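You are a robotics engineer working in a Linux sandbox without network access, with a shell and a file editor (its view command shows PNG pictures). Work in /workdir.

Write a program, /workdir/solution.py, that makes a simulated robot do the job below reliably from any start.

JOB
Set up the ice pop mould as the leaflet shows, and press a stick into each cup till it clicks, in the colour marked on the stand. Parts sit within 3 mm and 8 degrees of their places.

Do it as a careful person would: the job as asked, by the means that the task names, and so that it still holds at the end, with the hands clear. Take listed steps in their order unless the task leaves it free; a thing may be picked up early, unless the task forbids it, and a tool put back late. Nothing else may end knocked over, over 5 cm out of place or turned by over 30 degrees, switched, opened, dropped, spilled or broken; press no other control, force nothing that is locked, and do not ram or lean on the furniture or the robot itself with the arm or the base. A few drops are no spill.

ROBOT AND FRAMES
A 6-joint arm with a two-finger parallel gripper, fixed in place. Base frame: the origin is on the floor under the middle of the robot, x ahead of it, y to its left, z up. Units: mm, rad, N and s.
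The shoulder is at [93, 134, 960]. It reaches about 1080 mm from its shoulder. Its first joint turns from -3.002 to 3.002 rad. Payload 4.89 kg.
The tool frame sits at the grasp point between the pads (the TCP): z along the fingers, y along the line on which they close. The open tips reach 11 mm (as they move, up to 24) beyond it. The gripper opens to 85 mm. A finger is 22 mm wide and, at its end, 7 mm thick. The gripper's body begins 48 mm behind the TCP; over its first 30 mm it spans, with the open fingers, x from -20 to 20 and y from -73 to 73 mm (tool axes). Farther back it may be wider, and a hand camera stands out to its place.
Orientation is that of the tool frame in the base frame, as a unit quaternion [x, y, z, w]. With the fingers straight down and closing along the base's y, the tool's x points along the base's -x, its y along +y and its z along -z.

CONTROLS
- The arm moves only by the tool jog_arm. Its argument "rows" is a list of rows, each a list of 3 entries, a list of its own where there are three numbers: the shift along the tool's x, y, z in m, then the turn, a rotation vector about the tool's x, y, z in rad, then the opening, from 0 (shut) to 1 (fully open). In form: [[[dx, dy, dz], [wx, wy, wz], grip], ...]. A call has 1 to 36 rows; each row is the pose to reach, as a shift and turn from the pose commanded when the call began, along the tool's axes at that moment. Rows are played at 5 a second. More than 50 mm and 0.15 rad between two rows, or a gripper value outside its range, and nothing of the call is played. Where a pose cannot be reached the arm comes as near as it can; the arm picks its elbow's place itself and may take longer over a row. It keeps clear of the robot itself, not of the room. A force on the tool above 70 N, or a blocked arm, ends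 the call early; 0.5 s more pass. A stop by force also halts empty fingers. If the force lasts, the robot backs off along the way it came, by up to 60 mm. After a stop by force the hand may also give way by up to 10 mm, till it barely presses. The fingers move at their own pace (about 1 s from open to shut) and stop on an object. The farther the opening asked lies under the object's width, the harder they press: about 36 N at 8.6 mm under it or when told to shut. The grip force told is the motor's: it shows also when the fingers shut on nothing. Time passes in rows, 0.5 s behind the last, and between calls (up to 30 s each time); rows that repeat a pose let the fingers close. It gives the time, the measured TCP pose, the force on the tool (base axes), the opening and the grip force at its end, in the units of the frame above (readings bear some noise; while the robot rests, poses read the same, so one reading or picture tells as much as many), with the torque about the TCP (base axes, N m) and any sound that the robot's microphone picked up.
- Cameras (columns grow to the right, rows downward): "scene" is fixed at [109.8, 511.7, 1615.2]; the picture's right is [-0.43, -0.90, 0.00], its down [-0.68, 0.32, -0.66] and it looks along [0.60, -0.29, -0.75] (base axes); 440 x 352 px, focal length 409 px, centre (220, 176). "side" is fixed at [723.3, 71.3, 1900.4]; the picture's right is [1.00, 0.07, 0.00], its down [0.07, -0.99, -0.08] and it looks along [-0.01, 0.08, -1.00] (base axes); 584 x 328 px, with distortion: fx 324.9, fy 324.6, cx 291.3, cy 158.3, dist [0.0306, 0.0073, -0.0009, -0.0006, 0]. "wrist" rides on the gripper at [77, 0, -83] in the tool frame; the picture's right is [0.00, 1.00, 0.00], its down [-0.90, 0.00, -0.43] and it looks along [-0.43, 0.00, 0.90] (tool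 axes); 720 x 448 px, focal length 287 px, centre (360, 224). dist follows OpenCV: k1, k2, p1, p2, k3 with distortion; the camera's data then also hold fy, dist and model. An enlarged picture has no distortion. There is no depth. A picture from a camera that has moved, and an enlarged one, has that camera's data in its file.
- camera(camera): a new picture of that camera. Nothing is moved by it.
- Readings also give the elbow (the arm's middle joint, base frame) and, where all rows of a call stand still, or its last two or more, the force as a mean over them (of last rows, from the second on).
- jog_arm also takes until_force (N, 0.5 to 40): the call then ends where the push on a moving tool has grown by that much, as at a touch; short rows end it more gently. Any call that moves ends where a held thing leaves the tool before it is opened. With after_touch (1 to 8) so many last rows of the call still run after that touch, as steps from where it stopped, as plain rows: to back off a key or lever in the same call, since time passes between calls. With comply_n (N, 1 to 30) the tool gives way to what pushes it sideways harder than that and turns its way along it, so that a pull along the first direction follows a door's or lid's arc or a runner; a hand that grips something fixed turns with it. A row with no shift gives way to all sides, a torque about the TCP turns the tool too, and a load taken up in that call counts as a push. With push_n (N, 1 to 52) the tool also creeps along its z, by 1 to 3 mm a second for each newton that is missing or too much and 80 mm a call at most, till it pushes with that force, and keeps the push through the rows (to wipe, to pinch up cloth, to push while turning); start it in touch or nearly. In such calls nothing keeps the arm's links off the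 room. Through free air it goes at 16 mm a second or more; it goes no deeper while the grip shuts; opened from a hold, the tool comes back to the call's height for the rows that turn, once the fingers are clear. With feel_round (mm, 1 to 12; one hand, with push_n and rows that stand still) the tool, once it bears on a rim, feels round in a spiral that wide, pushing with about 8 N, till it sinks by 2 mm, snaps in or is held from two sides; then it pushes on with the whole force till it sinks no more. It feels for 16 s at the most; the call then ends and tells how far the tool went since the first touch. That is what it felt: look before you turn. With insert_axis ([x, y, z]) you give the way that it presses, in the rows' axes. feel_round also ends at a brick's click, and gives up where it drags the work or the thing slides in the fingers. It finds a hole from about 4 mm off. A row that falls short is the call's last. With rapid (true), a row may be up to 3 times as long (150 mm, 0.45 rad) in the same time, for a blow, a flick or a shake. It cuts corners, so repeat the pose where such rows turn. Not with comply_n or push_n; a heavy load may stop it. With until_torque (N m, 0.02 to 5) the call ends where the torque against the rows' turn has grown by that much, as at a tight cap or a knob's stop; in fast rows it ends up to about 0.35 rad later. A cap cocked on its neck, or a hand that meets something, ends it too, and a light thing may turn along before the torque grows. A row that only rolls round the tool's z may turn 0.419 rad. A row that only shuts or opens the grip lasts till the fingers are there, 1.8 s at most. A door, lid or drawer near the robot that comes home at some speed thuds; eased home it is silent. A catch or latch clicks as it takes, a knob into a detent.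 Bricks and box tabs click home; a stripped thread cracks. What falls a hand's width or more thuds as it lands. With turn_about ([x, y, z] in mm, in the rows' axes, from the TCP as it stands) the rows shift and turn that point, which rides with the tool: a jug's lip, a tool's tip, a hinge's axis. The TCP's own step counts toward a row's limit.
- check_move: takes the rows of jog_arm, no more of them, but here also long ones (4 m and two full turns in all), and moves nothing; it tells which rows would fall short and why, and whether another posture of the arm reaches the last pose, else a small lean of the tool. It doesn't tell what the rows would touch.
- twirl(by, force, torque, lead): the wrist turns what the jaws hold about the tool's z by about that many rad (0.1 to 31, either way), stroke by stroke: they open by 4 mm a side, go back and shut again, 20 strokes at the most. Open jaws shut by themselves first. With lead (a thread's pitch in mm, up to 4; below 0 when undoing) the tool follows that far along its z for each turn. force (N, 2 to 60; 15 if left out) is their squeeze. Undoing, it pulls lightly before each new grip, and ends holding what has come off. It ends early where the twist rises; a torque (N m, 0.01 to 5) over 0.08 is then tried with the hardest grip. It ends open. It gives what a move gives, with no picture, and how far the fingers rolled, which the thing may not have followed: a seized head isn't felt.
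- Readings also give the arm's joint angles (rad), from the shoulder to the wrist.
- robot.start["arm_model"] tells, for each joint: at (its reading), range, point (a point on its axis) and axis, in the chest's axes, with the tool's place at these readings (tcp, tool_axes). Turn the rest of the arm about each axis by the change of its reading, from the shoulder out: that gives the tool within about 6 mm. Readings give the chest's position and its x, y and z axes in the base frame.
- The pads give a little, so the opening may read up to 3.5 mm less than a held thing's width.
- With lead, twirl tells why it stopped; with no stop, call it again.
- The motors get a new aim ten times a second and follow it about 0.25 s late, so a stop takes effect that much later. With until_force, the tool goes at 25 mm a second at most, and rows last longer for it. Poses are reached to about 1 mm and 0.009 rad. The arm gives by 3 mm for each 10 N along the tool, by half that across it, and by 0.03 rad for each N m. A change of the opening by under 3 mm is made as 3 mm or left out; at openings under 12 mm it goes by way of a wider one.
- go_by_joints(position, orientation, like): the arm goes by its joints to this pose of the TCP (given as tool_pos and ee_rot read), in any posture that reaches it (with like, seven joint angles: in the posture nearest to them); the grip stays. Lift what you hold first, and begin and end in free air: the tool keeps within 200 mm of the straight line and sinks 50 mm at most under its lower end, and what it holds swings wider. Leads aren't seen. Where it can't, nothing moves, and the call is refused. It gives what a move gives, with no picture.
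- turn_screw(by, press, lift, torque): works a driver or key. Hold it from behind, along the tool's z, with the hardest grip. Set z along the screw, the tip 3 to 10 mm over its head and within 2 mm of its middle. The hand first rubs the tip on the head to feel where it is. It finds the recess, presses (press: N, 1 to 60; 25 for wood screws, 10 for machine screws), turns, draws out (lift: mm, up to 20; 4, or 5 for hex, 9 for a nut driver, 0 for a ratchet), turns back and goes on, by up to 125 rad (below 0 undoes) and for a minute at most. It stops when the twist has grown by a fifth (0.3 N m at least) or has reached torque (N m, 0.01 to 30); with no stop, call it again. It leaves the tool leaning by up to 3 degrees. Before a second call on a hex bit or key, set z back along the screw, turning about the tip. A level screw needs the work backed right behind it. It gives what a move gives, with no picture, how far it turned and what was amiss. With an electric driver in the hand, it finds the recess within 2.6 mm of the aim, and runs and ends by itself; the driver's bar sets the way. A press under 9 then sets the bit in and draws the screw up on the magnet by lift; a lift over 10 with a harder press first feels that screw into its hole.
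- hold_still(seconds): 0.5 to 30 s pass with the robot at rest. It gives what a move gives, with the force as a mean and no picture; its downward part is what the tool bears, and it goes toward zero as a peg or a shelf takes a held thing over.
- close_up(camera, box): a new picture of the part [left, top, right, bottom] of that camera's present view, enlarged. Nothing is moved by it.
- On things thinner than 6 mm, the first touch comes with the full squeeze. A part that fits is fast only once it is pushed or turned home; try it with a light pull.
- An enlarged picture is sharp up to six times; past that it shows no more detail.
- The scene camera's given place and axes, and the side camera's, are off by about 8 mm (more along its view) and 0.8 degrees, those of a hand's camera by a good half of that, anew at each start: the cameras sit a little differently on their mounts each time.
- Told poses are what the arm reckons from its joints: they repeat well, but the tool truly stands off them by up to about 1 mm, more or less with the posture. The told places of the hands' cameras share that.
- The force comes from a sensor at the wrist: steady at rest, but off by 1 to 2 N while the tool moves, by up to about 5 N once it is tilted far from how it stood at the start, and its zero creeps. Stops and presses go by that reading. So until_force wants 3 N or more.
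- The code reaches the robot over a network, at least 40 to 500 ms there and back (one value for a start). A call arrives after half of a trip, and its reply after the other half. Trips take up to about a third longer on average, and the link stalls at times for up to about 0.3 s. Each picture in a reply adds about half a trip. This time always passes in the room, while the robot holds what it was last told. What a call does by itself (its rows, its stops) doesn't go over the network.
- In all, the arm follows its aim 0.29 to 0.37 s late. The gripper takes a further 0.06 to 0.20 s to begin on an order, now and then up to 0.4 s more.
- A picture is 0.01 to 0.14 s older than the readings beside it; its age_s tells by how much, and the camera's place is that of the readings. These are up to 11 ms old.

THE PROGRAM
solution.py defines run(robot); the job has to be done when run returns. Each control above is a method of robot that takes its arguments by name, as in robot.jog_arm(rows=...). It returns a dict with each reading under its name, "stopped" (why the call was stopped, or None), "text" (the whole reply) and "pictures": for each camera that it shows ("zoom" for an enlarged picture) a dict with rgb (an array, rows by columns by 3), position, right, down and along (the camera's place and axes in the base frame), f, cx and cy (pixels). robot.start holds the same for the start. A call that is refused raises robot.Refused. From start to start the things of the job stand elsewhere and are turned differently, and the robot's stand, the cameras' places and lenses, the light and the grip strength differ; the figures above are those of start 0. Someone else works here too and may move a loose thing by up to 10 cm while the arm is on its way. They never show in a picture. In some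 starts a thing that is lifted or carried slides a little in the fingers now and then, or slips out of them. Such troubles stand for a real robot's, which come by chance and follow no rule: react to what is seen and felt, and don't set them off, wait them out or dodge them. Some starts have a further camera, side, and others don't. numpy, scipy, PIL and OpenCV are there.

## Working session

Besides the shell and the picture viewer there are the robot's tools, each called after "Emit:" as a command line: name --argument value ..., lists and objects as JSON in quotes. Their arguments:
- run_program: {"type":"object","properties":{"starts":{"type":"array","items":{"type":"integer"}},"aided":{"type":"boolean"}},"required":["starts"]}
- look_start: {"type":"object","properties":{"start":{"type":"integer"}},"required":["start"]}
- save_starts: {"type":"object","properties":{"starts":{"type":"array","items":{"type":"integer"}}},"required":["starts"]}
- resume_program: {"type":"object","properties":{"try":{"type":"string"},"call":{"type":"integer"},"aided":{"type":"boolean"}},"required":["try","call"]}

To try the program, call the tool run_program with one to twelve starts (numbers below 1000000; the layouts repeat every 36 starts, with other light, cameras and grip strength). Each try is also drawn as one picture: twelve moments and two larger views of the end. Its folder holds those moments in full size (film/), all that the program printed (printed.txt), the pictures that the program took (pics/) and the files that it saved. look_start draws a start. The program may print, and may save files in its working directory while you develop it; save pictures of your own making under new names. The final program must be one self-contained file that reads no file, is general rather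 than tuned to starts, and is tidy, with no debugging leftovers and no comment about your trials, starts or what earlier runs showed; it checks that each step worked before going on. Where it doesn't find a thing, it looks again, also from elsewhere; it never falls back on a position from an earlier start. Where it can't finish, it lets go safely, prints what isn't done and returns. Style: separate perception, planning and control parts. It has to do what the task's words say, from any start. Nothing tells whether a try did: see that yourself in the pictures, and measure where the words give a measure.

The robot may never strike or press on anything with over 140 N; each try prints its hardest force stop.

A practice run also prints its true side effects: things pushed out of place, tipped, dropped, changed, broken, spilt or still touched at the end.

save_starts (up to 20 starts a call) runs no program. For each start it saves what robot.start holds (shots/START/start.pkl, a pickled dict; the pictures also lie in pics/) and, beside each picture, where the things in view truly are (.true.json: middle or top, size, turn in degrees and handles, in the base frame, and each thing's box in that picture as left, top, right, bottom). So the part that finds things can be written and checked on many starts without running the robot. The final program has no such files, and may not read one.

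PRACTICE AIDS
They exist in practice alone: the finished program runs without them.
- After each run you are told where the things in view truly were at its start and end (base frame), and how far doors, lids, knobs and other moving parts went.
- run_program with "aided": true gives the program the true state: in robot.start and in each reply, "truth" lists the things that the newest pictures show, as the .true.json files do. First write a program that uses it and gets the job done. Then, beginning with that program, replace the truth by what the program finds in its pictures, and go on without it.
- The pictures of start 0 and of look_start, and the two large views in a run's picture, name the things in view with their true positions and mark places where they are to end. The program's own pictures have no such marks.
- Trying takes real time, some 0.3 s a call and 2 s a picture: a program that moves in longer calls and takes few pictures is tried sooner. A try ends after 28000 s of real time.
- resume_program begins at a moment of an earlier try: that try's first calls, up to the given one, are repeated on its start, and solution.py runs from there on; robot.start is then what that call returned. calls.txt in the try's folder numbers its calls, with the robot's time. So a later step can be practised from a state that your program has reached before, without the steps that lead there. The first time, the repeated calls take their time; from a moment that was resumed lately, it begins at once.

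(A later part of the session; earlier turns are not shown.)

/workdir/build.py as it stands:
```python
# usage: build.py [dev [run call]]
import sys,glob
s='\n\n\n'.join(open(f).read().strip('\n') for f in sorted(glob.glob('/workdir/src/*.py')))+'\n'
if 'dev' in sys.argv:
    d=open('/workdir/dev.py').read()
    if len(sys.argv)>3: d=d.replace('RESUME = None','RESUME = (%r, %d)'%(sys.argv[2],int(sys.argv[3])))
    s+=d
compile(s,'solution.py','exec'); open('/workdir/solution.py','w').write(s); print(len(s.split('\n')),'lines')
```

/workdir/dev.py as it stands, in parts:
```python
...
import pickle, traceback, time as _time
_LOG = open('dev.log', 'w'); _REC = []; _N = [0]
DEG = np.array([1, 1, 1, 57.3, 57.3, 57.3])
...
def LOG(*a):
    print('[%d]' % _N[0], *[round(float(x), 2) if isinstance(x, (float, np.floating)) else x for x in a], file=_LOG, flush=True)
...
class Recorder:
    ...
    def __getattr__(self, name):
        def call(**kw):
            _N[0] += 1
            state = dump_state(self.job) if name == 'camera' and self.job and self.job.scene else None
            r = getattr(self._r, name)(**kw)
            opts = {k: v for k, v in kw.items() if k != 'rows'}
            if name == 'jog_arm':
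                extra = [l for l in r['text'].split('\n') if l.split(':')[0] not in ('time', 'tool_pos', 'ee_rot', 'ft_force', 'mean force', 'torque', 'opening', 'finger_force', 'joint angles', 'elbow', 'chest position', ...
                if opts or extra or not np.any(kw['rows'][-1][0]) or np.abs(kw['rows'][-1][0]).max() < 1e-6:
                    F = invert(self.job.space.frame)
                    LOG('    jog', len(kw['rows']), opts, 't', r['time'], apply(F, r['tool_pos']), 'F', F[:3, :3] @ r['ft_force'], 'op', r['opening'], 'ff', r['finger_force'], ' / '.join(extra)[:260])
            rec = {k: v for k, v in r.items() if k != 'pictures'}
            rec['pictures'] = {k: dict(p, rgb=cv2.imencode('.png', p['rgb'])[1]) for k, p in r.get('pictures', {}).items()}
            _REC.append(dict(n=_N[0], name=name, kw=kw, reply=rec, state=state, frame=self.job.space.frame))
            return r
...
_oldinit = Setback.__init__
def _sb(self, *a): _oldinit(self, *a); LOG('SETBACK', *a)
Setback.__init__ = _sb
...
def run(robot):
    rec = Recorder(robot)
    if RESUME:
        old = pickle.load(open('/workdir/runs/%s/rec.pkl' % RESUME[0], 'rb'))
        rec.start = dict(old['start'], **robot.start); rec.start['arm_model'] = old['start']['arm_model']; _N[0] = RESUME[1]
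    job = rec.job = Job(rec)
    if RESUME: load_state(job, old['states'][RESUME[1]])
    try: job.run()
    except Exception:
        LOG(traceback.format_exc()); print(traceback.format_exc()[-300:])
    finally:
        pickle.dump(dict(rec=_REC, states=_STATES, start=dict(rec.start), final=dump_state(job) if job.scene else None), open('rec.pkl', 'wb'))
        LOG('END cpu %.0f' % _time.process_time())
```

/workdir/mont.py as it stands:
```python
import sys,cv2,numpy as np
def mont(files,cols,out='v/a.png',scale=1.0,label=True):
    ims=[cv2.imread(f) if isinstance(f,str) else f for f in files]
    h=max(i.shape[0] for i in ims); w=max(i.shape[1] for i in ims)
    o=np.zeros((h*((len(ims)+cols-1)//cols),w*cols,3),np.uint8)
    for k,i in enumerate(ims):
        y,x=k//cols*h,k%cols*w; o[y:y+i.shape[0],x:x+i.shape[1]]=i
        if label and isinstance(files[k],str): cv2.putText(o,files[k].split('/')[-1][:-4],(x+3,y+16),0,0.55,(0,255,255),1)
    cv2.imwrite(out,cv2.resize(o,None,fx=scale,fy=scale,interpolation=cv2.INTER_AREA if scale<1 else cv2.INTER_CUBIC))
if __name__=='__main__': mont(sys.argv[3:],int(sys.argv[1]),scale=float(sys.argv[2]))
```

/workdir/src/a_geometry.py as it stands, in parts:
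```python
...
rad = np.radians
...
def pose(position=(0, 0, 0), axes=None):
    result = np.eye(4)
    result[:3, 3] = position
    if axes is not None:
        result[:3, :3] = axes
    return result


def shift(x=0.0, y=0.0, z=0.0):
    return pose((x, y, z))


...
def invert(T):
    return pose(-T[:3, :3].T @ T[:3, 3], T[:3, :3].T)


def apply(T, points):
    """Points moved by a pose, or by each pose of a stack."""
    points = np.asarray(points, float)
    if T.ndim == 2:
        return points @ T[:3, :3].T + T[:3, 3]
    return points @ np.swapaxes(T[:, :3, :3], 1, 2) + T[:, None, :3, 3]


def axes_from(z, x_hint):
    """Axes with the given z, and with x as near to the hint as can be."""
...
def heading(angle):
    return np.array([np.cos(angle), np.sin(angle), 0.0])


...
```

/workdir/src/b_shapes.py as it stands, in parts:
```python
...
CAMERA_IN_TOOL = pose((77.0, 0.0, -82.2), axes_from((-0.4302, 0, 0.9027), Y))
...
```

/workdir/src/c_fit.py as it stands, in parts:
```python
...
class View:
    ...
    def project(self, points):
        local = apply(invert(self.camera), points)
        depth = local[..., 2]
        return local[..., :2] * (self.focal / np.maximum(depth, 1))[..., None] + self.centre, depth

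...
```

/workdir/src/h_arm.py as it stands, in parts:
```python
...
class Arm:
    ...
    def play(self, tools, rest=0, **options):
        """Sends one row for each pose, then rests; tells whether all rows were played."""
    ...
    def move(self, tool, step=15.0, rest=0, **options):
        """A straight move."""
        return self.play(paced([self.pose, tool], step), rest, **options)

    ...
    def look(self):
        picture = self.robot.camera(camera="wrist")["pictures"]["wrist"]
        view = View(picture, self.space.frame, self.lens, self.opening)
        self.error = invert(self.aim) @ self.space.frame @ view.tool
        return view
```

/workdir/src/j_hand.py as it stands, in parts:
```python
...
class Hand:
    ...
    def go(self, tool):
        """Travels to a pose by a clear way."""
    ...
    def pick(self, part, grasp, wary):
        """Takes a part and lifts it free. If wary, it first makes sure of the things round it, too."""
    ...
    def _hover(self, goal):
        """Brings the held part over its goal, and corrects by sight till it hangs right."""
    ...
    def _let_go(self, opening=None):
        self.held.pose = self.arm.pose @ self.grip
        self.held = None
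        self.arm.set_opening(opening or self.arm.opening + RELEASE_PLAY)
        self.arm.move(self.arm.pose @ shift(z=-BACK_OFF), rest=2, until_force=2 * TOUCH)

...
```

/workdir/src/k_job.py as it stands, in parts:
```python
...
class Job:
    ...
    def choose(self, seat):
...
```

```bash
cd /workdir; sed -n 1,96p runs/015_start0/dev.log | cut -c1-190; ls runs/015_start0/pics | head -50 | tr '\n' ' '
```

```text
[178] ADVANCE back left stick t 397.6 cpu 0
[178]   MOVE stick red [-239.3    9.    27.1] yaw 27.5 tilt 109.8 head -60 ToSeat loosely cost 6.1+2.6 w 23 slant 68 twist 82 lean 42/67
[179]     jog 3 {} t 401.4 [-259.    43.6  229.7] F [ 0.2 -0.1  0.6] op 37.7 ff 0.0 
[181]    confirm False stick red [-239.3    9.    27.1] yaw 27.5 tilt 109.8 head -60 moved [0. 0. 0. 0. 0. 0.] edges 0.32/127 share 0.64/0.98
[181] SETBACK a stick is not where it was seen
[197]    mould True [-0.1  0.2  9.5] yaw -0.05
[197]    confirm False stick red [-239.3    9.    27.1] yaw 27.5 tilt 109.8 head -60 moved [0. 0. 0. 0. 0. 0.] edges 0.22/618 share 0.43/4.00
[197] SURVEY 7 views; marks ['red', 'yellow', 'green'] seated 8 loose 6 board [ 0.1 -0.2] yaw 0.1
[197]       stick red [367.1  -3.2  18.8] yaw -106.6 tilt 85.5 head -176
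[197]       stick yellow [175.1  25.3  77.2] yaw -179.2 tilt 1.1 head -84
[197]       stick yellow [ 186.3 -128.3   20. ] yaw -51.0 tilt 107.1 head -56
[197]       stick green [230.   -9.2  71.8] yaw -164.2 tilt 1.1 head -99
[197]       stick green [306.4  -7.3  74.4] yaw 100.1 tilt 6.2 head -88
[197]       stick red [-256.7   36.3   28.5] yaw 34.2 tilt 112.0 head -57
[197] ADVANCE back left stick t 448.2 cpu 9
[197]   MOVE stick red [-256.7   36.3   28.5] yaw 34.2 tilt 112.0 head -57 ToSeat loosely cost 5.7+3.1 w 22 slant 75 twist 88 lean 37/75
[198]     jog 3 {} t 457.9 [-17.1  -6.4 323.4] F [-0.1 -0.5 -0.3] op 37.7 ff 0.1 
[200]    confirm True stick red [-257.3   37.5   27.7] yaw 33.6 tilt 111.6 head -57 moved [ 0.2 -1.3 -0.9 -0.5 -0.   1.3] edges 0.93/121 share 1.00/1.00
[202]     jog 6 {'until_force': 5.0} t 468.1 [-241.1   12.4   36.6] F [ 0.  -0.7 -0.9] op 37.7 ff 0.1 
[203]     jog 3 {} t 470.1 [-241.1   12.4   36.8] F [ 0.5 -0.6 -0.3] op 22.6 ff 29.4 
[204]     jog 7 {'until_force': 10.0} t 472.9 [-241.2   12.4   76. ] F [ 0.5 -0.6 -0.7] op 22.6 ff 29.9 
[205]    confirm True stick red [-257.3   36.9   67.6] yaw 32.6 tilt 111.3 head -57 moved [ 0.1  0.8  0.5 -0.5 -0.8  1.2] edges 0.84/73 share 0.88/0.86
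[207]    confirm True stick red [-56.9  33.2 176.4] yaw 105.9 tilt 0.3 head -60 moved [-0.3 -0.3 -0.1  0.  -0.3  0.8] edges 0.83/80 share 0.67/0.86
[207]    mould True [-0.2  0.2  9.3] yaw -0.09
[207]    hover: tool [-74.6  28.  129.9] lean 74 grip [-18.5  -0.   25. ] slant 74.0 twist 88.8 off [ 0.9  0.6  0.2 -1.1  0.1 -0. ]
[209]     jog 17 {'until_force': 5.0} t 483.6 [-73.1  28.  164.6] F [ 0.1 -1.3  1.4] op 22.6 ff 29.5 stopped in row 11: the force on the tool changed by as much as was asked; the commanded p
[212]    confirm True stick red [-57.5  32.9 177.1] yaw 103.2 tilt 1.0 head -174 moved [ 0.   0.4  0.8 -1.  -0.  -1.7] edges 0.83/73 share 0.71/0.83
[212]    mould True [-0.2  0.3  8.9] yaw -0.07
[212]    hover: tool [-73.9  27.8 129.2] lean 73 grip [-17.9  -0.   24.5] slant 73.0 twist 89.5 off [ 0.5  1.4  1.4  1.7 -0.9 -0.4]
[214]     jog 17 {'until_force': 5.0} t 491.8 [-72.6  28.  158.7] F [ 0.1 -1.9  1.4] op 22.6 ff 29.2 stopped in row 12: the force on the tool changed by as much as was asked; the commanded p
[217]    confirm True stick red [-57.8  33.5 177.5] yaw 106.0 tilt 0.6 head -115 moved [ 0.1  0.1  0.8 -0.6 -0.2  0.8] edges 0.77/71 share 0.70/0.83
[217]    mould True [-0.3 -0.   8.8] yaw 0.01
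[217]    hover: tool [-73.6  27.7 128.4] lean 72 grip [-17.2  -0.2  24.1] slant 72.4 twist 89.7 off [-0.2  1.3  1.3 -1.1 -0.4 -0.2]
[219]     jog 17 {'until_force': 5.0} t 499.9 [-70.9  27.2 157.6] F [ 0.4 -0.7  2.4] op 22.6 ff 29.5 stopped in row 12: the force on the tool changed by as much as was asked; the commanded p
[222]    confirm True stick red [-57.6  33.3 176.1] yaw 105.4 tilt 0.3 head 89 moved [-0.1 -0.1 -0.3  0.1  0.1  0.2] edges 0.77/73 share 0.69/0.83
[222]    mould True [-0.2 -0.1  8.7] yaw 0.03
[222]    hover: tool [-73.7  27.6 128.6] lean 73 grip [-17.4  -0.1  24.3] slant 72.5 twist 89.5 off [ 0.8  1.8  0.8 -0.3  0.1  0.4]
[224]     jog 17 {'until_force': 5.0} t 508.1 [-73.2  27.  157.8] F [ 0.5 -0.8  1.9] op 22.6 ff 29.3 stopped in row 12: the force on the tool changed by as much as was asked; the commanded p
[227]    confirm True stick red [-57.7  32.6 177.1] yaw 106.5 tilt 0.5 head -115 moved [ 0.1  0.3  0.7 -0.6 -0.1  1.1] edges 0.76/78 share 0.71/0.83
[227]    mould True [-0.2 -0.1  8.8] yaw 0.02
[227]    hover: tool [-73.2  28.1 128.1] lean 72 grip [-16.8  -0.1  23.8] slant 71.9 twist 88.4 off [ 0.3  0.4  1.4 -1.6 -0.3  0.1]
[229]     jog 17 {'until_force': 5.0} t 516.3 [-72.5  29.7 157.5] F [ 0.2 -0.8  2.7] op 22.6 ff 29.5 stopped in row 12: the force on the tool changed by as much as was asked; the commanded p
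[232]    confirm True stick red [-57.5  32.7 176.7] yaw 104.6 tilt 0.2 head 55 moved [-0.   0.3  0.2 -0.  -0.  -0.4] edges 0.74/76 share 0.69/0.83
[232]    mould True [-0.4 -0.   8.9] yaw -0.05
[232]    hover: tool [-73.1  28.3 128. ] lean 72 grip [-16.6  -0.1  23.4] slant 71.9 twist 88.8 off [ 0.4  1.   0.8  0.4  0.2 -0. ]
[234]     jog 17 {'until_force': 5.0} t 524.6 [-71.8  27.3 157.9] F [-0.1 -0.6  2.8] op 22.6 ff 29.6 stopped in row 12: the force on the tool changed by as much as was asked; the commanded p
[235] SETBACK the stick does not go into its place
[236] SETBACK the move was cut short
[237] SETBACK the move was cut short
[238]     jog 7 {'until_force': 5.0} t 535.5 [-242.9   13.4   97.6] F [ 0.4 -0.2  2.3] op 21.8 ff 34.5 stopped in row 2: the force on the tool changed by as much as was asked; the commanded 
[239]     jog 3 {} t 537.2 [-243.8   13.1   97.6] F [ 1.2 -0.8 -0.3] op 30.3 ff 0.1 
[240]     jog 8 {'until_force': 10.0} t 540.4 [-227.3  -11.4  138.2] F [ 0.1 -0.4 -0.4] op 30.3 ff 0.1 
[256]    mould True [-0.5  0.4  9.6] yaw 0.23
[256]    confirm False stick red [-257.5   36.1   88.2] yaw 31.3 tilt 107.4 head -59 moved [0. 0. 0. 0. 0. 0.] edges 0.16/531 share 0.22/3.64
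[256] SURVEY 7 views; marks ['red', 'yellow', 'green'] seated 8 loose 6 board [-0.1  0.1] yaw -0.0
[256]       stick red [366.6  -3.7  20.1] yaw -112.1 tilt 85.3 head -176
[256]       stick yellow [175.   25.3  77.2] yaw -178.1 tilt 1.0 head -92
[256]       stick yellow [ 185.9 -128.1   20.2] yaw -56.7 tilt 106.9 head -56
[256]       stick green [229.9  -9.2  71.5] yaw -165.6 tilt 0.8 head -69
[256]       stick green [306.4  -7.3  72.1] yaw 94.5 tilt 1.2 head -68
[256]       stick red [-283.8   48.7   29.4] yaw -94.3 tilt 105.1 head 131
[256] ADVANCE back left stick t 579.4 cpu 21
[256]   MOVE stick red [-283.8   48.7   29.4] yaw -94.3 tilt 105.1 head 131 ToSeat  cost 8.0+4.2 w 21 slant 68 twist 30 lean 40/67
[257]     jog 3 {} t 589.6 [  4.1 -52.7 315.6] F [ 0.1 -0.6  0.2] op 27.8 ff 0.1 
[259]    confirm True stick red [-281.7   47.2   26.9] yaw -83.9 tilt 104.6 head 130 moved [ 2.9 -1.4 -1.7  0.1 -0.5 -4.7] edges 0.90/129 share 0.99/0.98
[261]     jog 6 {'until_force': 5.0} t 598.4 [-306.7   66.5   41.5] F [-0.3 -0.8  2.2] op 27.8 ff 0.1 
[262]     jog 3 {} t 601.1 [-307.9   66.2   41.4] F [ 0.6 -0.4  1.6] op 11.8 ff 16.8 
[263]     jog 7 {'until_force': 10.0} t 603.9 [-307.9   66.3   81.7] F [ 0.2 -0.9  1.2] op 11.8 ff 16.4 
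[264]    confirm True stick red [-281.6   45.2   66.9] yaw -7.0 tilt 105.5 head 131 moved [  0.4   0.1  -1.3  -0.7   1.  -23.2] edges 0.87/49 share 0.51/0.62
[264] SETBACK there is no clear way
[266]    confirm True stick red [-241.5    8.1   69. ] yaw 63.9 tilt 106.9 head -120 moved [-0.7  0.2  0.8  0.2  0.2 -1.1] edges 0.84/48 share 0.96/0.64
[266]    hover: tool [-256.5  -19.    42.8] lean 39 grip [-17.4  -0.2  32. ] slant 68.4 twist 1.0 off [-1.8  0.1  1.8  0.9 -0.  -0.7]
[268]     jog 11 {'until_force': 5.0} t 614.0 [-256.   -18.6   41.8] F [ 0.  -1.6  1.1] op 11.8 ff 21.5 
[269]     jog 3 {} t 615.6 [-256.   -18.8   41.4] F [ 0.4 -1.1  0. ] op 21.1 ff 0.1 
[270]     jog 8 {'until_force': 10.0} t 618.8 [-271.4  -45.9   80.4] F [-0.1 -0.3  0.3] op 21.1 ff 0.1 
[271]    confirm True stick red [-240.9    9.4   27.3] yaw 61.8 tilt 107.0 head -120 moved [-0.5 -0.3  1.  -0.3  0.  -0.5] edges 0.92/121 share 1.00/0.98
[287]    mould True [-0.4  0.5  9.5] yaw 0.21
[287] SURVEY 7 views; marks ['red', 'yellow', 'green'] seated 8 loose 6 board [ 0.  -0.1] yaw 0.0
[287]       stick red [367.1  -3.5  18.8] yaw -104.6 tilt 85.9 head -176
[287]       stick yellow [175.2  25.3  76.8] yaw -179.8 tilt 0.8 head -112
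[287]       stick yellow [ 186.1 -128.3   20.1] yaw -56.1 tilt 107.3 head -56
[287]       stick green [230.   -9.3  71.4] yaw -165.3 tilt 0.8 head -79
[287]       stick green [306.6  -7.4  71.8] yaw 94.7 tilt 0.3 head 116
[287]       stick red [-242.5    7.1   29.3] yaw 65.1 tilt 107.2 head -119
[287] ADVANCE back middle stick t 657.7 cpu 29
[287]   MOVE stick yellow [175.2  25.3  76.8] yaw -179.8 tilt 0.8 head -112 ToSeat  cost 0.4+0.5 w 12 slant 0 twist 0 lean 1/0
[288]     jog 3 {} t 667.3 [ 18.   -4.1 317.9] F [ 0.5 -0.6 -0.2] op 25.9 ff 0.0 
[290]    confirm True stick yellow [175.2  25.4  76.8] yaw -179.9 tilt 0.6 head -168 moved [-0.1 -0.2  0.   0.7  0.2 -0.1] edges 0.92/88 share 1.00/0.76
[292]     jog 6 {'until_force': 5.0} t 678.8 [175.8  25.  115.1] F [ 0.1 -0.1  0.7] op 25.9 ff 0.2 
[293]     jog 3 {} t 680.7 [175.7  24.9 115.2] F [ 0.4 -0.2  1. ] op 11.8 ff 30.3 
[294]     jog 9 {'until_force': 10.0} t 684.7 [175.8  25.  185.2] F [ 0.1 -0.3  0.1] op 11.8 ff 31.5 
[295]    confirm True stick yellow [174.6  25.3 144.9] yaw -176.8 tilt 0.8 head -172 moved [ 1.  -0.1 -2.1 -0.2  0.4  3.2] edges 0.93/75 share 1.00/0.64
[297]    confirm True stick yellow [ -1.2  32.5 177.5] yaw 179.8 tilt 0.6 head -2 moved [-0.7 -0.1  1.  -0.2 -0.3 -0.3] edges 0.92/78 share 1.00/0.64
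[297]    mould True [0.3 0.1 9.5] yaw 0.21
[297]    hover: tool [  0.3  32.1 145. ] lean 0 grip [-0.2  0.2 39.5] slant 0.4 twist 2.9 off [ 0.8  0.3 -0.   0.   0.7 -0.4]
[299]     jog 17 {'until_force': 5.0} t 692.8 [  1.   32.1 179. ] F [-0.1 -0.  -0.3] op 11.8 ff 31.0 stopped in row 11: the force on the tool changed by as much as was asked; the commanded p
1000_wrist.json 1000_wrist.png 1002_wrist.json 1002_wrist.png 1004_wrist.json 1004_wrist.png 1006_wrist.json 1006_wrist.png 1009_wrist.json 1009_wrist.png 1011_wrist.json 1011_wrist.png 1013_wrist.json 1013_wrist.png 1015_wrist.json 1015_wrist.png 1018_wrist.json 1018_wrist.png 1020_wrist.json 1020_wrist.png 1022_wrist.json 1022_wrist.png 1025_wrist.json 1025_wrist.png 1027_wrist.json 1027_wrist.png 1029_wrist.json 1029_wrist.png 1031_wrist.json 1031_wrist.png 1033_wrist.json 1033_wrist.png 1035_wrist.json 1035_wrist.png 1037_wrist.json 1037_wrist.png 1040_wrist.json 1040_wrist.png 1042_wrist.json 1042_wrist.png 1044_wrist.json 1044_wrist.png 1046_wrist.json 1046_wrist.png 1048_wrist.json 1048_wrist.png 1050_wrist.json 1050_wrist.png 1052_wrist.json 1052_wrist.png 
```

```bash
cd /workdir; ls runs/015_start0/pics | grep png | sort -n | head -60 | tr '\n' ' '; echo; sed -n 205,212p runs/015_start0/calls.txt | cut -c1-150; ls runs/015_start0
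```

```text
220_wrist.png 224_wrist.png 226_wrist.png 228_wrist.png 231_wrist.png 233_wrist.png 236_wrist.png 238_wrist.png 241_wrist.png 247_wrist.png 249_wrist.png 254_wrist.png 260_wrist.png 265_wrist.png 270_wrist.png 275_wrist.png 288_wrist.png 290_wrist.png 292_wrist.png 295_wrist.png 297_wrist.png 299_wrist.png 302_wrist.png 305_wrist.png 310_wrist.png 312_wrist.png 318_wrist.png 321_wrist.png 323_wrist.png 325_wrist.png 329_wrist.png 331_wrist.png 333_wrist.png 335_wrist.png 338_wrist.png 344_wrist.png 346_wrist.png 351_wrist.png 356_wrist.png 361_wrist.png 364_wrist.png 366_wrist.png 371_wrist.png 376_wrist.png 387_wrist.png 389_wrist.png 391_wrist.png 394_wrist.png 396_wrist.png 398_wrist.png 400_wrist.png 403_wrist.png 405_wrist.png 407_wrist.png 410_wrist.png 412_wrist.png 414_wrist.png 416_wrist.png 420_wrist.png 423_wrist.png 
205 473.0 s camera
206 479.1 s jog_arm
207 479.2 s camera
208 480.7 s jog_arm
209 483.6 s jog_arm
210 485.7 s jog_arm
211 487.1 s jog_arm
212 487.2 s camera
calls.txt
dev.log
film
film.png
pics
printed.txt
solution.py
```

```bash
cd /workdir; python3 - <<'E'
import re
d=open('dev.py').read()
d=d.replace("""            _N[0] += 1
            state =""","""            _N[0] += 1
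            if len(_REC) > MAXCALLS or _SB[0] > MAXSETBACKS: raise KeyboardInterrupt('development limit')
            state =""")
d=d.replace("_LOG = open","MAXCALLS, MAXSETBACKS, _SB = 520, 6, [0]\n_LOG = open")
d=d.replace("def _sb(self, *a): _oldinit(self, *a); LOG('SETBACK', *a)","def _sb(self, *a): _oldinit(self, *a); LOG('SETBACK', *a); _SB[0] += 1")
d=d.replace("""    try: job.run()
    except Exception:""","""    try: experiment(job, rec) if 'experiment' in globals() else job.run()
    except BaseException:""")
open('dev.py','w').write(d)
b=open('build.py').read()
b=b.replace("    s+=d\n","    s+=d\n    if len(sys.argv)>4: s+=open(sys.argv[4]).read()\n")
open('build.py','w').write(b)
E
cat > x1.py <<'E'

def experiment(job, robot):
    sc, arm, hand = job.scene, job.arm, job.hand
    for i, (x, y) in enumerate([(-28, 32), (28, -32)]):
        eye = np.array([x, y, 260.])
        tool = pose(eye, axes_from(-Z, np.cross(-Z, heading(rad(90))))) @ invert(CAMERA_IN_TOOL)
        hand.go(tool); v = arm.look()
        c = v.project(np.array([x, y, 105.]))[0]
        r = robot.close_up(camera='wrist', box=[int(c[0]-110), int(c[1]-60), int(c[0]+110), int(c[1]+60)])
        cv2.imwrite('top%d.png' % i, r['pictures']['zoom']['rgb'][..., ::-1])
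    seat = [s for s in job.seats if s.name == 'back middle stick'][0]
    m = job.choose(seat)
    hand.pick(m.part, m.grasp, True)
    tool = hand._hover(m.goal).tool
    arm.move(shift(z=m.goal.lift) @ tool, rest=1)
    for dz in (55, 45, 40, 36, 33, 30, 27, 24, 20, 15, 10, 6, 3, 0, -2, -4, -6, -8):
        arm.play([shift(z=dz) @ tool], rest=2, until_force=39)
        LOG('dz', dz, 'at', apply(invert(job.space.frame), arm.reply['tool_pos']) - tool[:3, 3], 'F', np.array(arm.reply['ft_force']), arm.reply['text'].split('heard')[1:][:1])
        if dz in (33, 20, 3):
            v = arm.look(); LOG(truth_of(job, robot, v))
        if arm.reply['ft_force'][2] > 32: break
    hand._let_go(); v = arm.look(); LOG(truth_of(job, robot, v))
def truth_of(job, robot, v):
    F = invert(job.space.frame)
    return [(t['name'], apply(F, t['centre']).round(1), t['yaw'], t['tilt']) for t in _REC[-1]['reply'].get('truth', []) if np.linalg.norm(apply(F, t['centre'])[:2] - (0, 32)) < 20]
E
python3 build.py dev 011_start0 162 x1.py
```

```text
1945 lines
```

Emit:
resume_program --try "011_start0" --call 162 --aided true

```text
start 0: the program ran to its end; ended at 429 s after 42 calls; force stops 0; side effects: mould stick is still touched; picture: runs/016_start0/film.png
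truly, at the start (base frame, mm): blue rail middle [655.0, 464.0, 766.0], turned -45.0 degrees; blue rail middle [973.0, 146.0, 766.0], turned -45.0 degrees; mould cup middle [529.0, 569.0, 781.0], turned -155.0 degrees; mould cup middle [440.0, 391.0, 781.0], turned -31.0 degrees; mould cup middle [542.0, 260.0, 781.0], turned 57.0 degrees; mould cup middle [514.0, 332.0, 781.0], turned 67.0 degrees; mould cup middle [563.0, 405.0, 790.0], turned 180.0 degrees; mould cup middle [629.0, 195.0, 781.0], turned 18.0 degrees; red pop stick middle [1008.0, -37.0, 758.0], turned 29.0 degrees; yellow pop stick middle [785.0, 22.0, 763.0], turned -101.0 degrees; green pop stick middle [955.0, 13.0, 802.0], turned -128.0 degrees; red pop stick middle [969.0, -91.0, 763.0], turned -71.0 degrees; yellow pop stick middle [884.0, 127.0, 804.0], turned -45.0 degrees; green pop stick middle [898.0, 64.0, 799.0], turned 147.0 degrees; mould stand middle [742.0, 233.0, 794.0], turned -45.0 degrees; mould board middle [767.0, 258.0, 775.0], turned -45.0 degrees
truly, at the end (base frame, mm): blue rail middle [765.0, 256.0, 828.0], turned -45.0 degrees; blue rail middle [720.0, 211.0, 828.0], turned 135.0 degrees; mould cup middle [759.0, 171.0, 804.0], turned 147.0 degrees; mould cup middle [680.0, 250.0, 804.0], turned -50.0 degrees; mould cup middle [720.0, 211.0, 804.0], turned 67.0 degrees; mould cup middle [805.0, 216.0, 804.0], turned 63.0 degrees; mould cup middle [766.0, 256.0, 804.0], turned -176.0 degrees; mould cup middle [726.0, 296.0, 804.0], turned -2.0 degrees; red pop stick middle [1008.0, -37.0, 758.0], turned 29.0 degrees; yellow pop stick middle [785.0, 22.0, 763.0], turned -101.0 degrees; green pop stick middle [953.0, 11.0, 799.0], turned -128.0 degrees; red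 pop stick middle [969.0, -91.0, 763.0], turned -71.0 degrees; yellow pop stick middle [766.0, 256.0, 833.0], turned -48.0 degrees; green pop stick middle [898.0, 64.0, 799.0], turned 147.0 degrees; mould stand middle [743.0, 234.0, 794.0], turned -45.0 degrees; mould board middle [767.0, 258.0, 775.0], turned -45.0 degrees
```

```bash
cd /workdir; grep -v "jog 3" runs/016_start0/dev.log | cut -c1-230; python3 mont.py 1 1.0 runs/016_start0/top0.png runs/016_start0/top1.png
```

```text
[168]   MOVE stick yellow [175.2  25.4  77.1] yaw -179.1 tilt 0.9 head -95 ToSeat  cost 0.3+1.1 w 12 slant 0 twist 0 lean 1/0
[172]    confirm True stick yellow [175.1  25.2  76.6] yaw -178.8 tilt 0.4 head 151 moved [ 0.1  0.2 -0.5  1.1  0.2  0.3] edges 0.92/88 share 1.00/0.76
[174]     jog 6 {'until_force': 5.0} t 388.2 [175.8  25.4 107.6] F [-0.6 -0.7  0.4] op 26.3 ff 0.0 
[176]     jog 9 {'until_force': 10.0} t 394.1 [175.4  25.5 177.1] F [-0.1 -0.  -0.9] op 11.8 ff 34.7 
[177]    confirm True stick yellow [174.6  25.5 144.8] yaw -175.0 tilt 1.2 head -131 moved [ 0.6 -0.3 -1.3 -1.   0.4  3.8] edges 0.93/73 share 0.99/0.57
[179]    confirm True stick yellow [  0.4  32.3 178.7] yaw 179.0 tilt 0.8 head -3 moved [-0.7 -0.3  1.   0.  -0.6 -0.8] edges 0.94/72 share 0.96/0.64
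[179]    mould True [0.4 0.2 9.2] yaw -0.08
[179]    hover: tool [  0.2  32.1 136.4] lean 0 grip [ 0.3  0.  31.2] slant 0.1 twist 3.0 off [-0.4  0.1  1.5  0.   0.8 -0.9]
[181] dz 55 at [ 0.9  0.3 54. ] F [ 0.6 -0.5  0.5] []
[182] dz 45 at [ 0.7 -0.2 44.6] F [-0.4 -0.7  0.3] []
[183] dz 40 at [ 0.8  0.  39.9] F [-0.1 -0.3  0.7] []
[184] dz 36 at [ 0.7  0.  36.3] F [-0.7 -0.4  3.4] []
[185] dz 33 at [ 0.7 -0.1 34.9] F [-1.1 -0.6  5.9] []
[186] [('blue rail', array([ 0.3, 31.9, 88.3]), -45.0, 0), ('mould cup', array([ 0.3, 31.9, 64.3]), -176.0, 0), ('yellow pop stick', array([  0.3,  31.9, 128.3]), -48.0, 0), ('mould board', array([ 0.3, 34.7, 35.3]), -45.0, 0)]
[187] dz 30 at [ 0.6 -0.2 29.2] F [-0.7 -0.2  4. ] []
[188] dz 27 at [ 0.7 -0.2 28.4] F [-0.8 -0.8  8. ] []
[189] dz 24 at [ 0.4 -0.2 27.2] F [-0.7 -0.6 12.4] []
[190] dz 20 at [ 0.5 -0.2 20.9] F [-1.2 -0.5  7.1] []
[191] [('blue rail', array([ 0.3, 31.9, 88.3]), -45.0, 0), ('mould cup', array([ 0.3, 31.9, 64.3]), -176.0, 0), ('yellow pop stick', array([ -0.5,  32.6, 114.3]), -48.0, 1), ('mould board', array([ 0.3, 34.7, 35.3]), -45.0, 0)]
[192] dz 15 at [ 0.2  0.  15.3] F [-1.8 -0.7  7.6] []
[193] dz 10 at [ 0.2 -0.2 10.1] F [-1.3  0.3  7.8] []
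[194] dz 6 at [ 0.3 -0.2  5.4] F [-1.  -0.4  7.8] []
[195] dz 3 at [ 0.5 -0.   2.2] F [-0.5 -0.2  7.4] []
[196] [('blue rail', array([ 0.3, 31.9, 88.3]), -45.0, 0), ('mould cup', array([ 0.3, 31.9, 64.3]), -176.0, 0), ('yellow pop stick', array([ 0.3, 31.9, 96.3]), -48.0, 0), ('mould board', array([ 0.3, 34.7, 35.3]), -45.0, 0)]
[197] dz 0 at [ 0.9 -0.   0.1] F [-0.7 -1.3  7.2] [': snap']
[198] dz -2 at [ 0.9  0.1 -0.1] F [-2.3 -0.7 11.2] []
[199] dz -4 at [ 0.9  0.2 -0.2] F [-3.3 -0.8 14.9] []
[200] dz -6 at [ 0.8  0.2 -0.2] F [-2.1 -1.9 18.6] []
[201] dz -8 at [ 1.1  0.3 -0.3] F [-4.9 -1.2 22.6] []
[203]     jog 8 {'until_force': 10.0} t 428.5 [  1.   32.5 133.5] F [-0.4 -0.7  1.1] op 20.7 ff 0.1 stopped in row 2: the force on the tool changed by as much as was asked; the commanded pose now lies on the row's line, as far alo
[204] [('blue rail', array([ 0.3, 31.9, 88.3]), -45.0, 0), ('mould cup', array([ 1. , 32.6, 64.3]), -176.0, 0), ('yellow pop stick', array([ 1. , 32.6, 93.3]), -48.0, 0), ('mould board', array([ 0.3, 34.7, 35.3]), -45.0, 0)]
[204] END cpu 6
```

View /workdir/v/a.png

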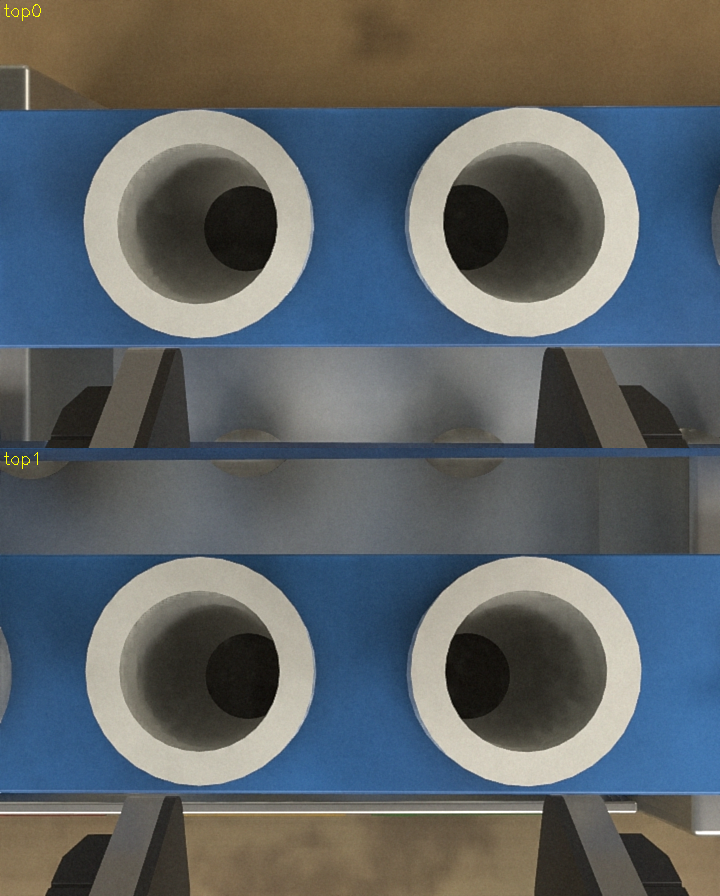

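```bash
cd /workdir; ls -la --time-style=full-iso runs/016_start0 solution.py | cut -c30-; for r in runs/008_* runs/009_* runs/010* runs/011*; do echo $r $(stat -c %y $r/calls.txt | cut -c12-19) $(wc -l < $r/calls.txt); done; python3 lay.py | awk 'NR%3!=2' | cut -c1-200
```

```text
3 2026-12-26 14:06:08.659811331 +0000 solution.py



4096 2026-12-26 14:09:13.071605717 +0000 .
4096 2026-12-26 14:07:06.195611137 +0000 ..
3874 1970-01-01 00:00:00.000000000 +0000 calls.txt
5156 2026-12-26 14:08:32.818348056 +0000 dev.log
4096 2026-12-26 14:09:13.035605718 +0000 film
8648 1970-01-01 00:00:00.000000000 +0000 film.png
4096 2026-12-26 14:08:32.785600282 +0000 pics
   0 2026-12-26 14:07:06.738817779 +0000 printed.txt
4235 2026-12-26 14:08:32.818348056 +0000 rec.pkl
5383 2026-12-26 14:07:06.204265248 +0000 solution.py
2805 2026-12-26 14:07:12.891610851 +0000 top0.png
2441 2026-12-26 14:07:16.739610686 +0000 top1.png
runs/008_start0 00:00:00 15
runs/008_start1 00:00:00 15
runs/008_start2 00:00:00 15
runs/008_start3 00:00:00 15
runs/008_start4 00:00:00 15
runs/008_start5 00:00:00 15
runs/009_start12 00:00:00 15
runs/009_start14 00:00:00 15
runs/009_start19 00:00:00 15
runs/009_start24 00:00:00 15
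runs/009_start27 00:00:00 15
runs/009_start30 00:00:00 15
runs/010_start0 00:00:00 123
runs/011_start0 00:00:00 187
0 o [742. 233.] yaw -45 [-45.0, -45.0] L 450 z 740.0 sh 960.0 tcp [560.2, 14.2, 1065.5] 3 [(0, 0)] base [-360. -689.]
     r(379,-3)z18t86 y(180,-119)z23t107 g(306,-5)z62t7 r(390,-68)z23t110 y(175,26)z64t0 g(230,-9)z59t0
1 o [742. 162.] yaw -45 [-45.0, -45.0] L 450 z 740.0 sh 960.1 tcp [281.4, 419.1, 1052.4] 3 [] base [-410. -639.]
     r(121,172)z23t107 y(116,-123)z22t104 g(315,-101)z23t107 r(318,-10)z59t0 y(186,-128)z23t107 g(234,185)z24t112
2 o [812.  91.] yaw -45 [-45.0, -45.0] L 450 z 740.0 sh 960.1 tcp [560.9, 4.1, 1116.5] 3 [(-1, 1)] base [-511. -638.]
     r(375,-86)z23t107 y(16,-119)z23t107 g(247,190)z23t110 r(363,9)z23t107 y(175,26)z64t0 g(279,-81)z23t107
3 o [706. 197.] yaw -45 [-45.0, -45.0] L 451 z 740.0 sh 960.1 tcp [350.6, 441.8, 1120.6] 3 [] base [-360. -639.]
     r(378,47)z23t107 y(42,-131)z23t107 g(351,-95)z23t107 r(366,-38)z22t104 y(164,-105)z23t107 g(271,-85)z23t107
4 o [671. 162.] yaw -45 [-45.0, -45.0] L 450 z 740.0 sh 960.1 tcp [501.7, 38.9, 1119.8] 3 [(0, 2)] base [-360. -589.]
     r(240,26)z64t0 y(169,-101)z23t107 g(377,42)z23t107 r(441,-94)z23t110 y(70,-125)z23t107 g(279,-129)z23t107
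5 o [671. 162.] yaw -45 [-45.0, -45.0] L 450 z 740.0 sh 960.0 tcp [592.5, 9.2, 1109.2] 3 [(0, 2)] base [-360. -589.]
     r(221,168)z23t107 y(206,-131)z23t107 g(373,-47)z23t107 r(371,24)z22t104 y(175,26)z64t0 g(303,-149)z23t106
6 o [777. 198.] yaw -45 [-45.0, -45.0] L 450 z 740.0 sh 960.2 tcp [493.3, 405.6, 1065.4] 3 [] base [-409. -689.]
     r(307,-96)z23t107 y(34,-92)z20t93 g(391,-37)z24t112 r(195,171)z23t107 y(175,26)z64t0 g(216,-98)z23t107
7 o [742. 162.] yaw -45 [-45.0, -45.0] L 450 z 740.0 sh 960.1 tcp [520.1, -166.3, 1040.3] 3 [] base [-410. -639.]
     r(223,-121)z23t107 y(145,-129)z22t104 g(425,144)z22t104 r(343,-105)z23t107 y(175,26)z64t0 g(264,2)z64t2
8 o [777. 127.] yaw -45 [-45.0, -45.0] L 450 z 740.0 sh 959.9 tcp [621.2, 125.7, 1083.4] 3 [(1, 1)] base [-460. -639.]
     r(235,-104)z23t107 y(5,-104)z23t107 g(304,-7)z59t0 r(375,19)z23t107 y(112,-135)z23t107 g(380,-81)z23t107
9 o [812.  21.] yaw -45 [-45.0, -45.0] L 450 z 740.0 sh 959.9 tcp [542.5, -351.3, 1052.0] 3 [] base [-561. -588.]
     r(343,4)z23t107 y(183,-114)z22t103 g(167,178)z23t107 r(354,-120)z23t107 y(6,-124)z23t107 g(242,-121)z23t107
10 o [742.  21.] yaw -45 [-45.0, -45.0] L 450 z 740.0 sh 960.1 tcp [582.3, -40.8, 1070.3] 3 [(0, 0)] base [-510. -539.]
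     r(357,-83)z23t107 y(158,-97)z23t107 g(347,-13)z30t95 r(107,176)z23t107 y(175,-9)z59t0 g(279,-120)z23t107
11 o [742.  21.] yaw -45 [-45.0, -45.0] L 450 z 740.0 sh 960.0 tcp [545.4, 313.9, 1080.1] 3 [] base [-510. -539.]
     r(284,-119)z23t107 y(190,-126)z23t107 g(356,-97)z23t107 r(382,-27)z24t112 y(83,-127)z23t107 g(240,-44)z64t0
12 o [777.  56.] yaw -45 [-45.0, -45.0] L 450 z 740.0 sh 960.2 tcp [572.4, -179.4, 1055.6] 3 [(0, 2)] base [-510. -589.]
     r(215,-96)z23t107 y(52,-126)z23t107 g(433,24)z23t110 r(305,26)z64t0 y(122,-137)z23t107 g(378,81)z23t107
13 o [706.  56.] yaw -45 [-45.0, -45.0] L 450 z 740.0 sh 960.2 tcp [511.7, -254.7, 1014.5] 3 [(-1, 1)] base [-461. -538.]
     r(369,29)z23t107 y(146,5)z64t3 g(315,-137)z23t107 r(254,-142)z23t107 y(-30,-101)z23t107 g(240,-71)z64t4
14 o [812. 162.] yaw -45 [-45.0, -45.0] L 450 z 740.0 sh 960.0 tcp [374.4, 391.2, 1047.1] 3 [] base [-461. -688.]
     r(238,-8)z59t0 y(175,-43)z64t0 g(369,15)z23t107 r(348,-112)z23t110 y(64,-137)z23t110 g(211,-122)z23t107
15 o [706. 127.] yaw -45 [-45.0, -45.0] L 450 z 740.0 sh 960.0 tcp [585.8, -262.3, 1015.6] 3 [] base [-411. -589.]
     r(371,19)z22t104 y(76,-124)z23t107 g(320,-127)z23t107 r(305,25)z64t0 y(176,26)z64t0 g(378,-47)z19t88
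16 o [742.  91.] yaw -45 [-45.0, -45.0] L 450 z 740.0 sh 959.8 tcp [329.2, 362.3, 1115.6] 3 [] base [-460. -589.]
     r(240,26)z64t0 y(177,-129)z23t107 g(394,18)z23t110 r(319,-109)z23t107 y(-35,-136)z23t107 g(380,65)z22t104
17 o [742. 233.] yaw -45 [-45.0, -45.0] L 450 z 740.0 sh 960.1 tcp [401.3, 304.0, 1090.3] 3 [] base [-360. -689.]
     r(303,26)z64t0 y(175,-44)z64t0 g(314,-143)z23t107 r(377,-13)z23t107 y(175,26)z64t0 g(228,-116)z23t107
18 o [742. 233.] yaw -45 [-45.0, -45.0] L 450 z 740.0 sh 960.1 tcp [560.5, 5.3, 1042.9] 3 [(0, 0)] base [-360. -689.]
     r(240,-10)z59t0 y(70,-115)z23t107 g(315,3)z64t1 r(279,-137)z23t107 y(162,-114)z22t103 g(389,50)z22t104
19 o [812. 162.] yaw -45 [-45.0, -45.0] L 450 z 740.0 sh 960.1 tcp [551.2, 98.4, 1106.9] 3 [(-1, 1)] base [-461. -688.]
     r(237,171)z23t107 y(147,-114)z23t107 g(355,-110)z23t107 r(261,-122)z23t107 y(38,-124)z23t107 g(333,23)z64t0
20 o [636. 127.] yaw -45 [-45.0, -45.0] L 450 z 740.0 sh 960.0 tcp [454.5, -139.8, 1110.0] 3 [] base [-360. -539.]
     r(266,181)z23t107 y(175,-43)z64t0 g(446,22)z23t110 r(266,-129)z23t107 y(163,-130)z23t107 g(347,-78)z23t107
21 o [706. 197.] yaw -45 [-45.0, -45.0] L 451 z 740.0 sh 960.0 tcp [542.4, -122.5, 1117.9] 3 [] base [-360. -639.]
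     r(368,61)z23t107 y(180,-104)z23t107 g(366,-109)z23t107 r(151,201)z23t110 y(26,-131)z23t107 g(261,-106)z23t107
22 o [742. 233.] yaw -45 [-45.0, -45.0] L 450 z 740.0 sh 960.1 tcp [560.1, -19.2, 1056.9] 3 [(0, 0)] base [-360. -689.]
     r(177,166)z23t107 y(-23,-119)z23t107 g(276,169)z23t107 r(305,26)z64t0 y(175,26)z64t0 g(223,-95)z23t107
23 o [812. 162.] yaw -45 [-45.0, -45.0] L 450 z 740.0 sh 960.0 tcp [409.6, 483.9, 1031.3] 3 [] base [-461. -688.]
     r(235,-126)z23t110 y(174,-103)z22t104 g(124,174)z23t107 r(220,169)z23t107 y(175,26)z64t0 g(320,-131)z23t107
24 o [812.  91.] yaw -45 [-45.0, -45.0] L 451 z 740.0 sh 960.1 tcp [264.1, 356.8, 1037.0] 3 [] base [-510. -639.]
     r(231,169)z23t107 y(175,-7)z59t0 g(375,-49)z23t107 r(320,-87)z23t107 y(182,-134)z23t107 g(240,-43)z64t0
25 o [812. 162.] yaw -45 [-45.0, -45.0] L 450 z 740.0 sh 959.9 tcp [360.1, 274.3, 1107.2] 3 [] base [-461. -688.]
     r(239,-42)z64t0 y(163,-130)z23t110 g(413,-117)z23t110 r(185,246)z23t110 y(175,26)z64t0 g(329,-131)z23t107
26 o [777. 197.] yaw -45 [-45.0, -45.0] L 450 z 740.0 sh 960.1 tcp [312.3, 446.6, 1119.4] 3 [] base [-409. -690.]
     r(363,-98)z23t107 y(175,-43)z64t0 g(370,35)z23t107 r(243,-127)z23t107 y(175,26)z64t0 g(120,170)z23t107
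27 o [706. 197.] yaw -45 [-45.0, -45.0] L 451 z 740.0 sh 960.0 tcp [618.6, 32.9, 1017.2] 3 [(0, 1)] base [-360. -639.]
     r(244,177)z23t107 y(42,-137)z23t107 g(180,171)z18t86 r(359,-121)z23t107 y(175,26)z64t0 g(365,24)z23t107
28 o [742.  91.] yaw -45 [-45.0, -45.0] L 450 z 740.0 sh 960.1 tcp [335.0, 500.0, 1068.5] 3 [] base [-459. -590.]
     r(240,-16)z64t4 y(162,-112)z20t95 g(310,-89)z23t107 r(355,39)z23t107 y(175,26)z64t0 g(379,-47)z23t107
29 o [706. 127.] yaw -45 [-45.0, -45.0] L 450 z 740.0 sh 959.9 tcp [358.8, 371.4, 1088.9] 3 [] base [-411. -589.]
     r(176,177)z22t104 y(79,-124)z23t107 g(327,-86)z23t107 r(201,-141)z23t107 y(178,-9)z59t0 g(376,49)z23t107
30 o [706. 127.] yaw -45 [-45.0, -45.0] L 450 z 740.0 sh 960.0 tcp [441.9, -37.7, 1035.0] 3 [(0, 1)] base [-411. -589.]
     r(281,183)z23t107 y(177,-123)z23t107 g(238,-8)z59t0 r(334,-144)z23t107 y(176,26)z64t0 g(375,-21)z23t107
31 o [742.  21.] yaw -45 [-45.0, -45.0] L 450 z 740.0 sh 960.0 tcp [456.0, 342.9, 1109.2] 3 [] base [-510. -539.]
     r(236,-144)z23t107 y(105,-108)z23t107 g(310,-10)z59t0 r(235,-9)z59t0 y(-10,-106)z23t107 g(97,185)z23t107
32 o [812. 162.] yaw -45 [-45.0, -45.0] L 450 z 740.0 sh 960.1 tcp [617.3, 57.3, 1026.3] 3 [(-1, 1)] base [-461. -688.]
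     r(180,187)z23t107 y(141,-122)z23t107 g(286,-111)z23t107 r(346,-69)z23t107 y(175,26)z64t0 g(214,-133)z23t107
33 o [777. 197.] yaw -45 [-45.0, -45.0] L 450 z 740.0 sh 959.9 tcp [302.9, 331.0, 1113.9] 3 [] base [-409. -690.]
     r(272,-151)z23t107 y(175,-117)z23t107 g(273,-108)z23t110 r(281,151)z23t110 y(88,-125)z23t107 g(378,-98)z23t110
34 o [777. 127.] yaw -45 [-45.0, -45.0] L 450 z 740.0 sh 960.0 tcp [594.3, -226.8, 1045.5] 3 [] base [-460. -639.]
     r(240,26)z64t0 y(201,-106)z23t107 g(358,-82)z23t107 r(303,-9)z59t0 y(159,-9)z59t0 g(285,-105)z23t107
35 o [777. 198.] yaw -45 [-45.0, -45.0] L 450 z 740.0 sh 960.2 tcp [365.0, 295.1, 1064.3] 3 [] base [-409. -689.]
     r(176,180)z23t107 y(170,-118)z23t107 g(328,-102)z23t107 r(339,-17)z33t121 y(22,-115)z23t107 g(271,-116)z23t107
```

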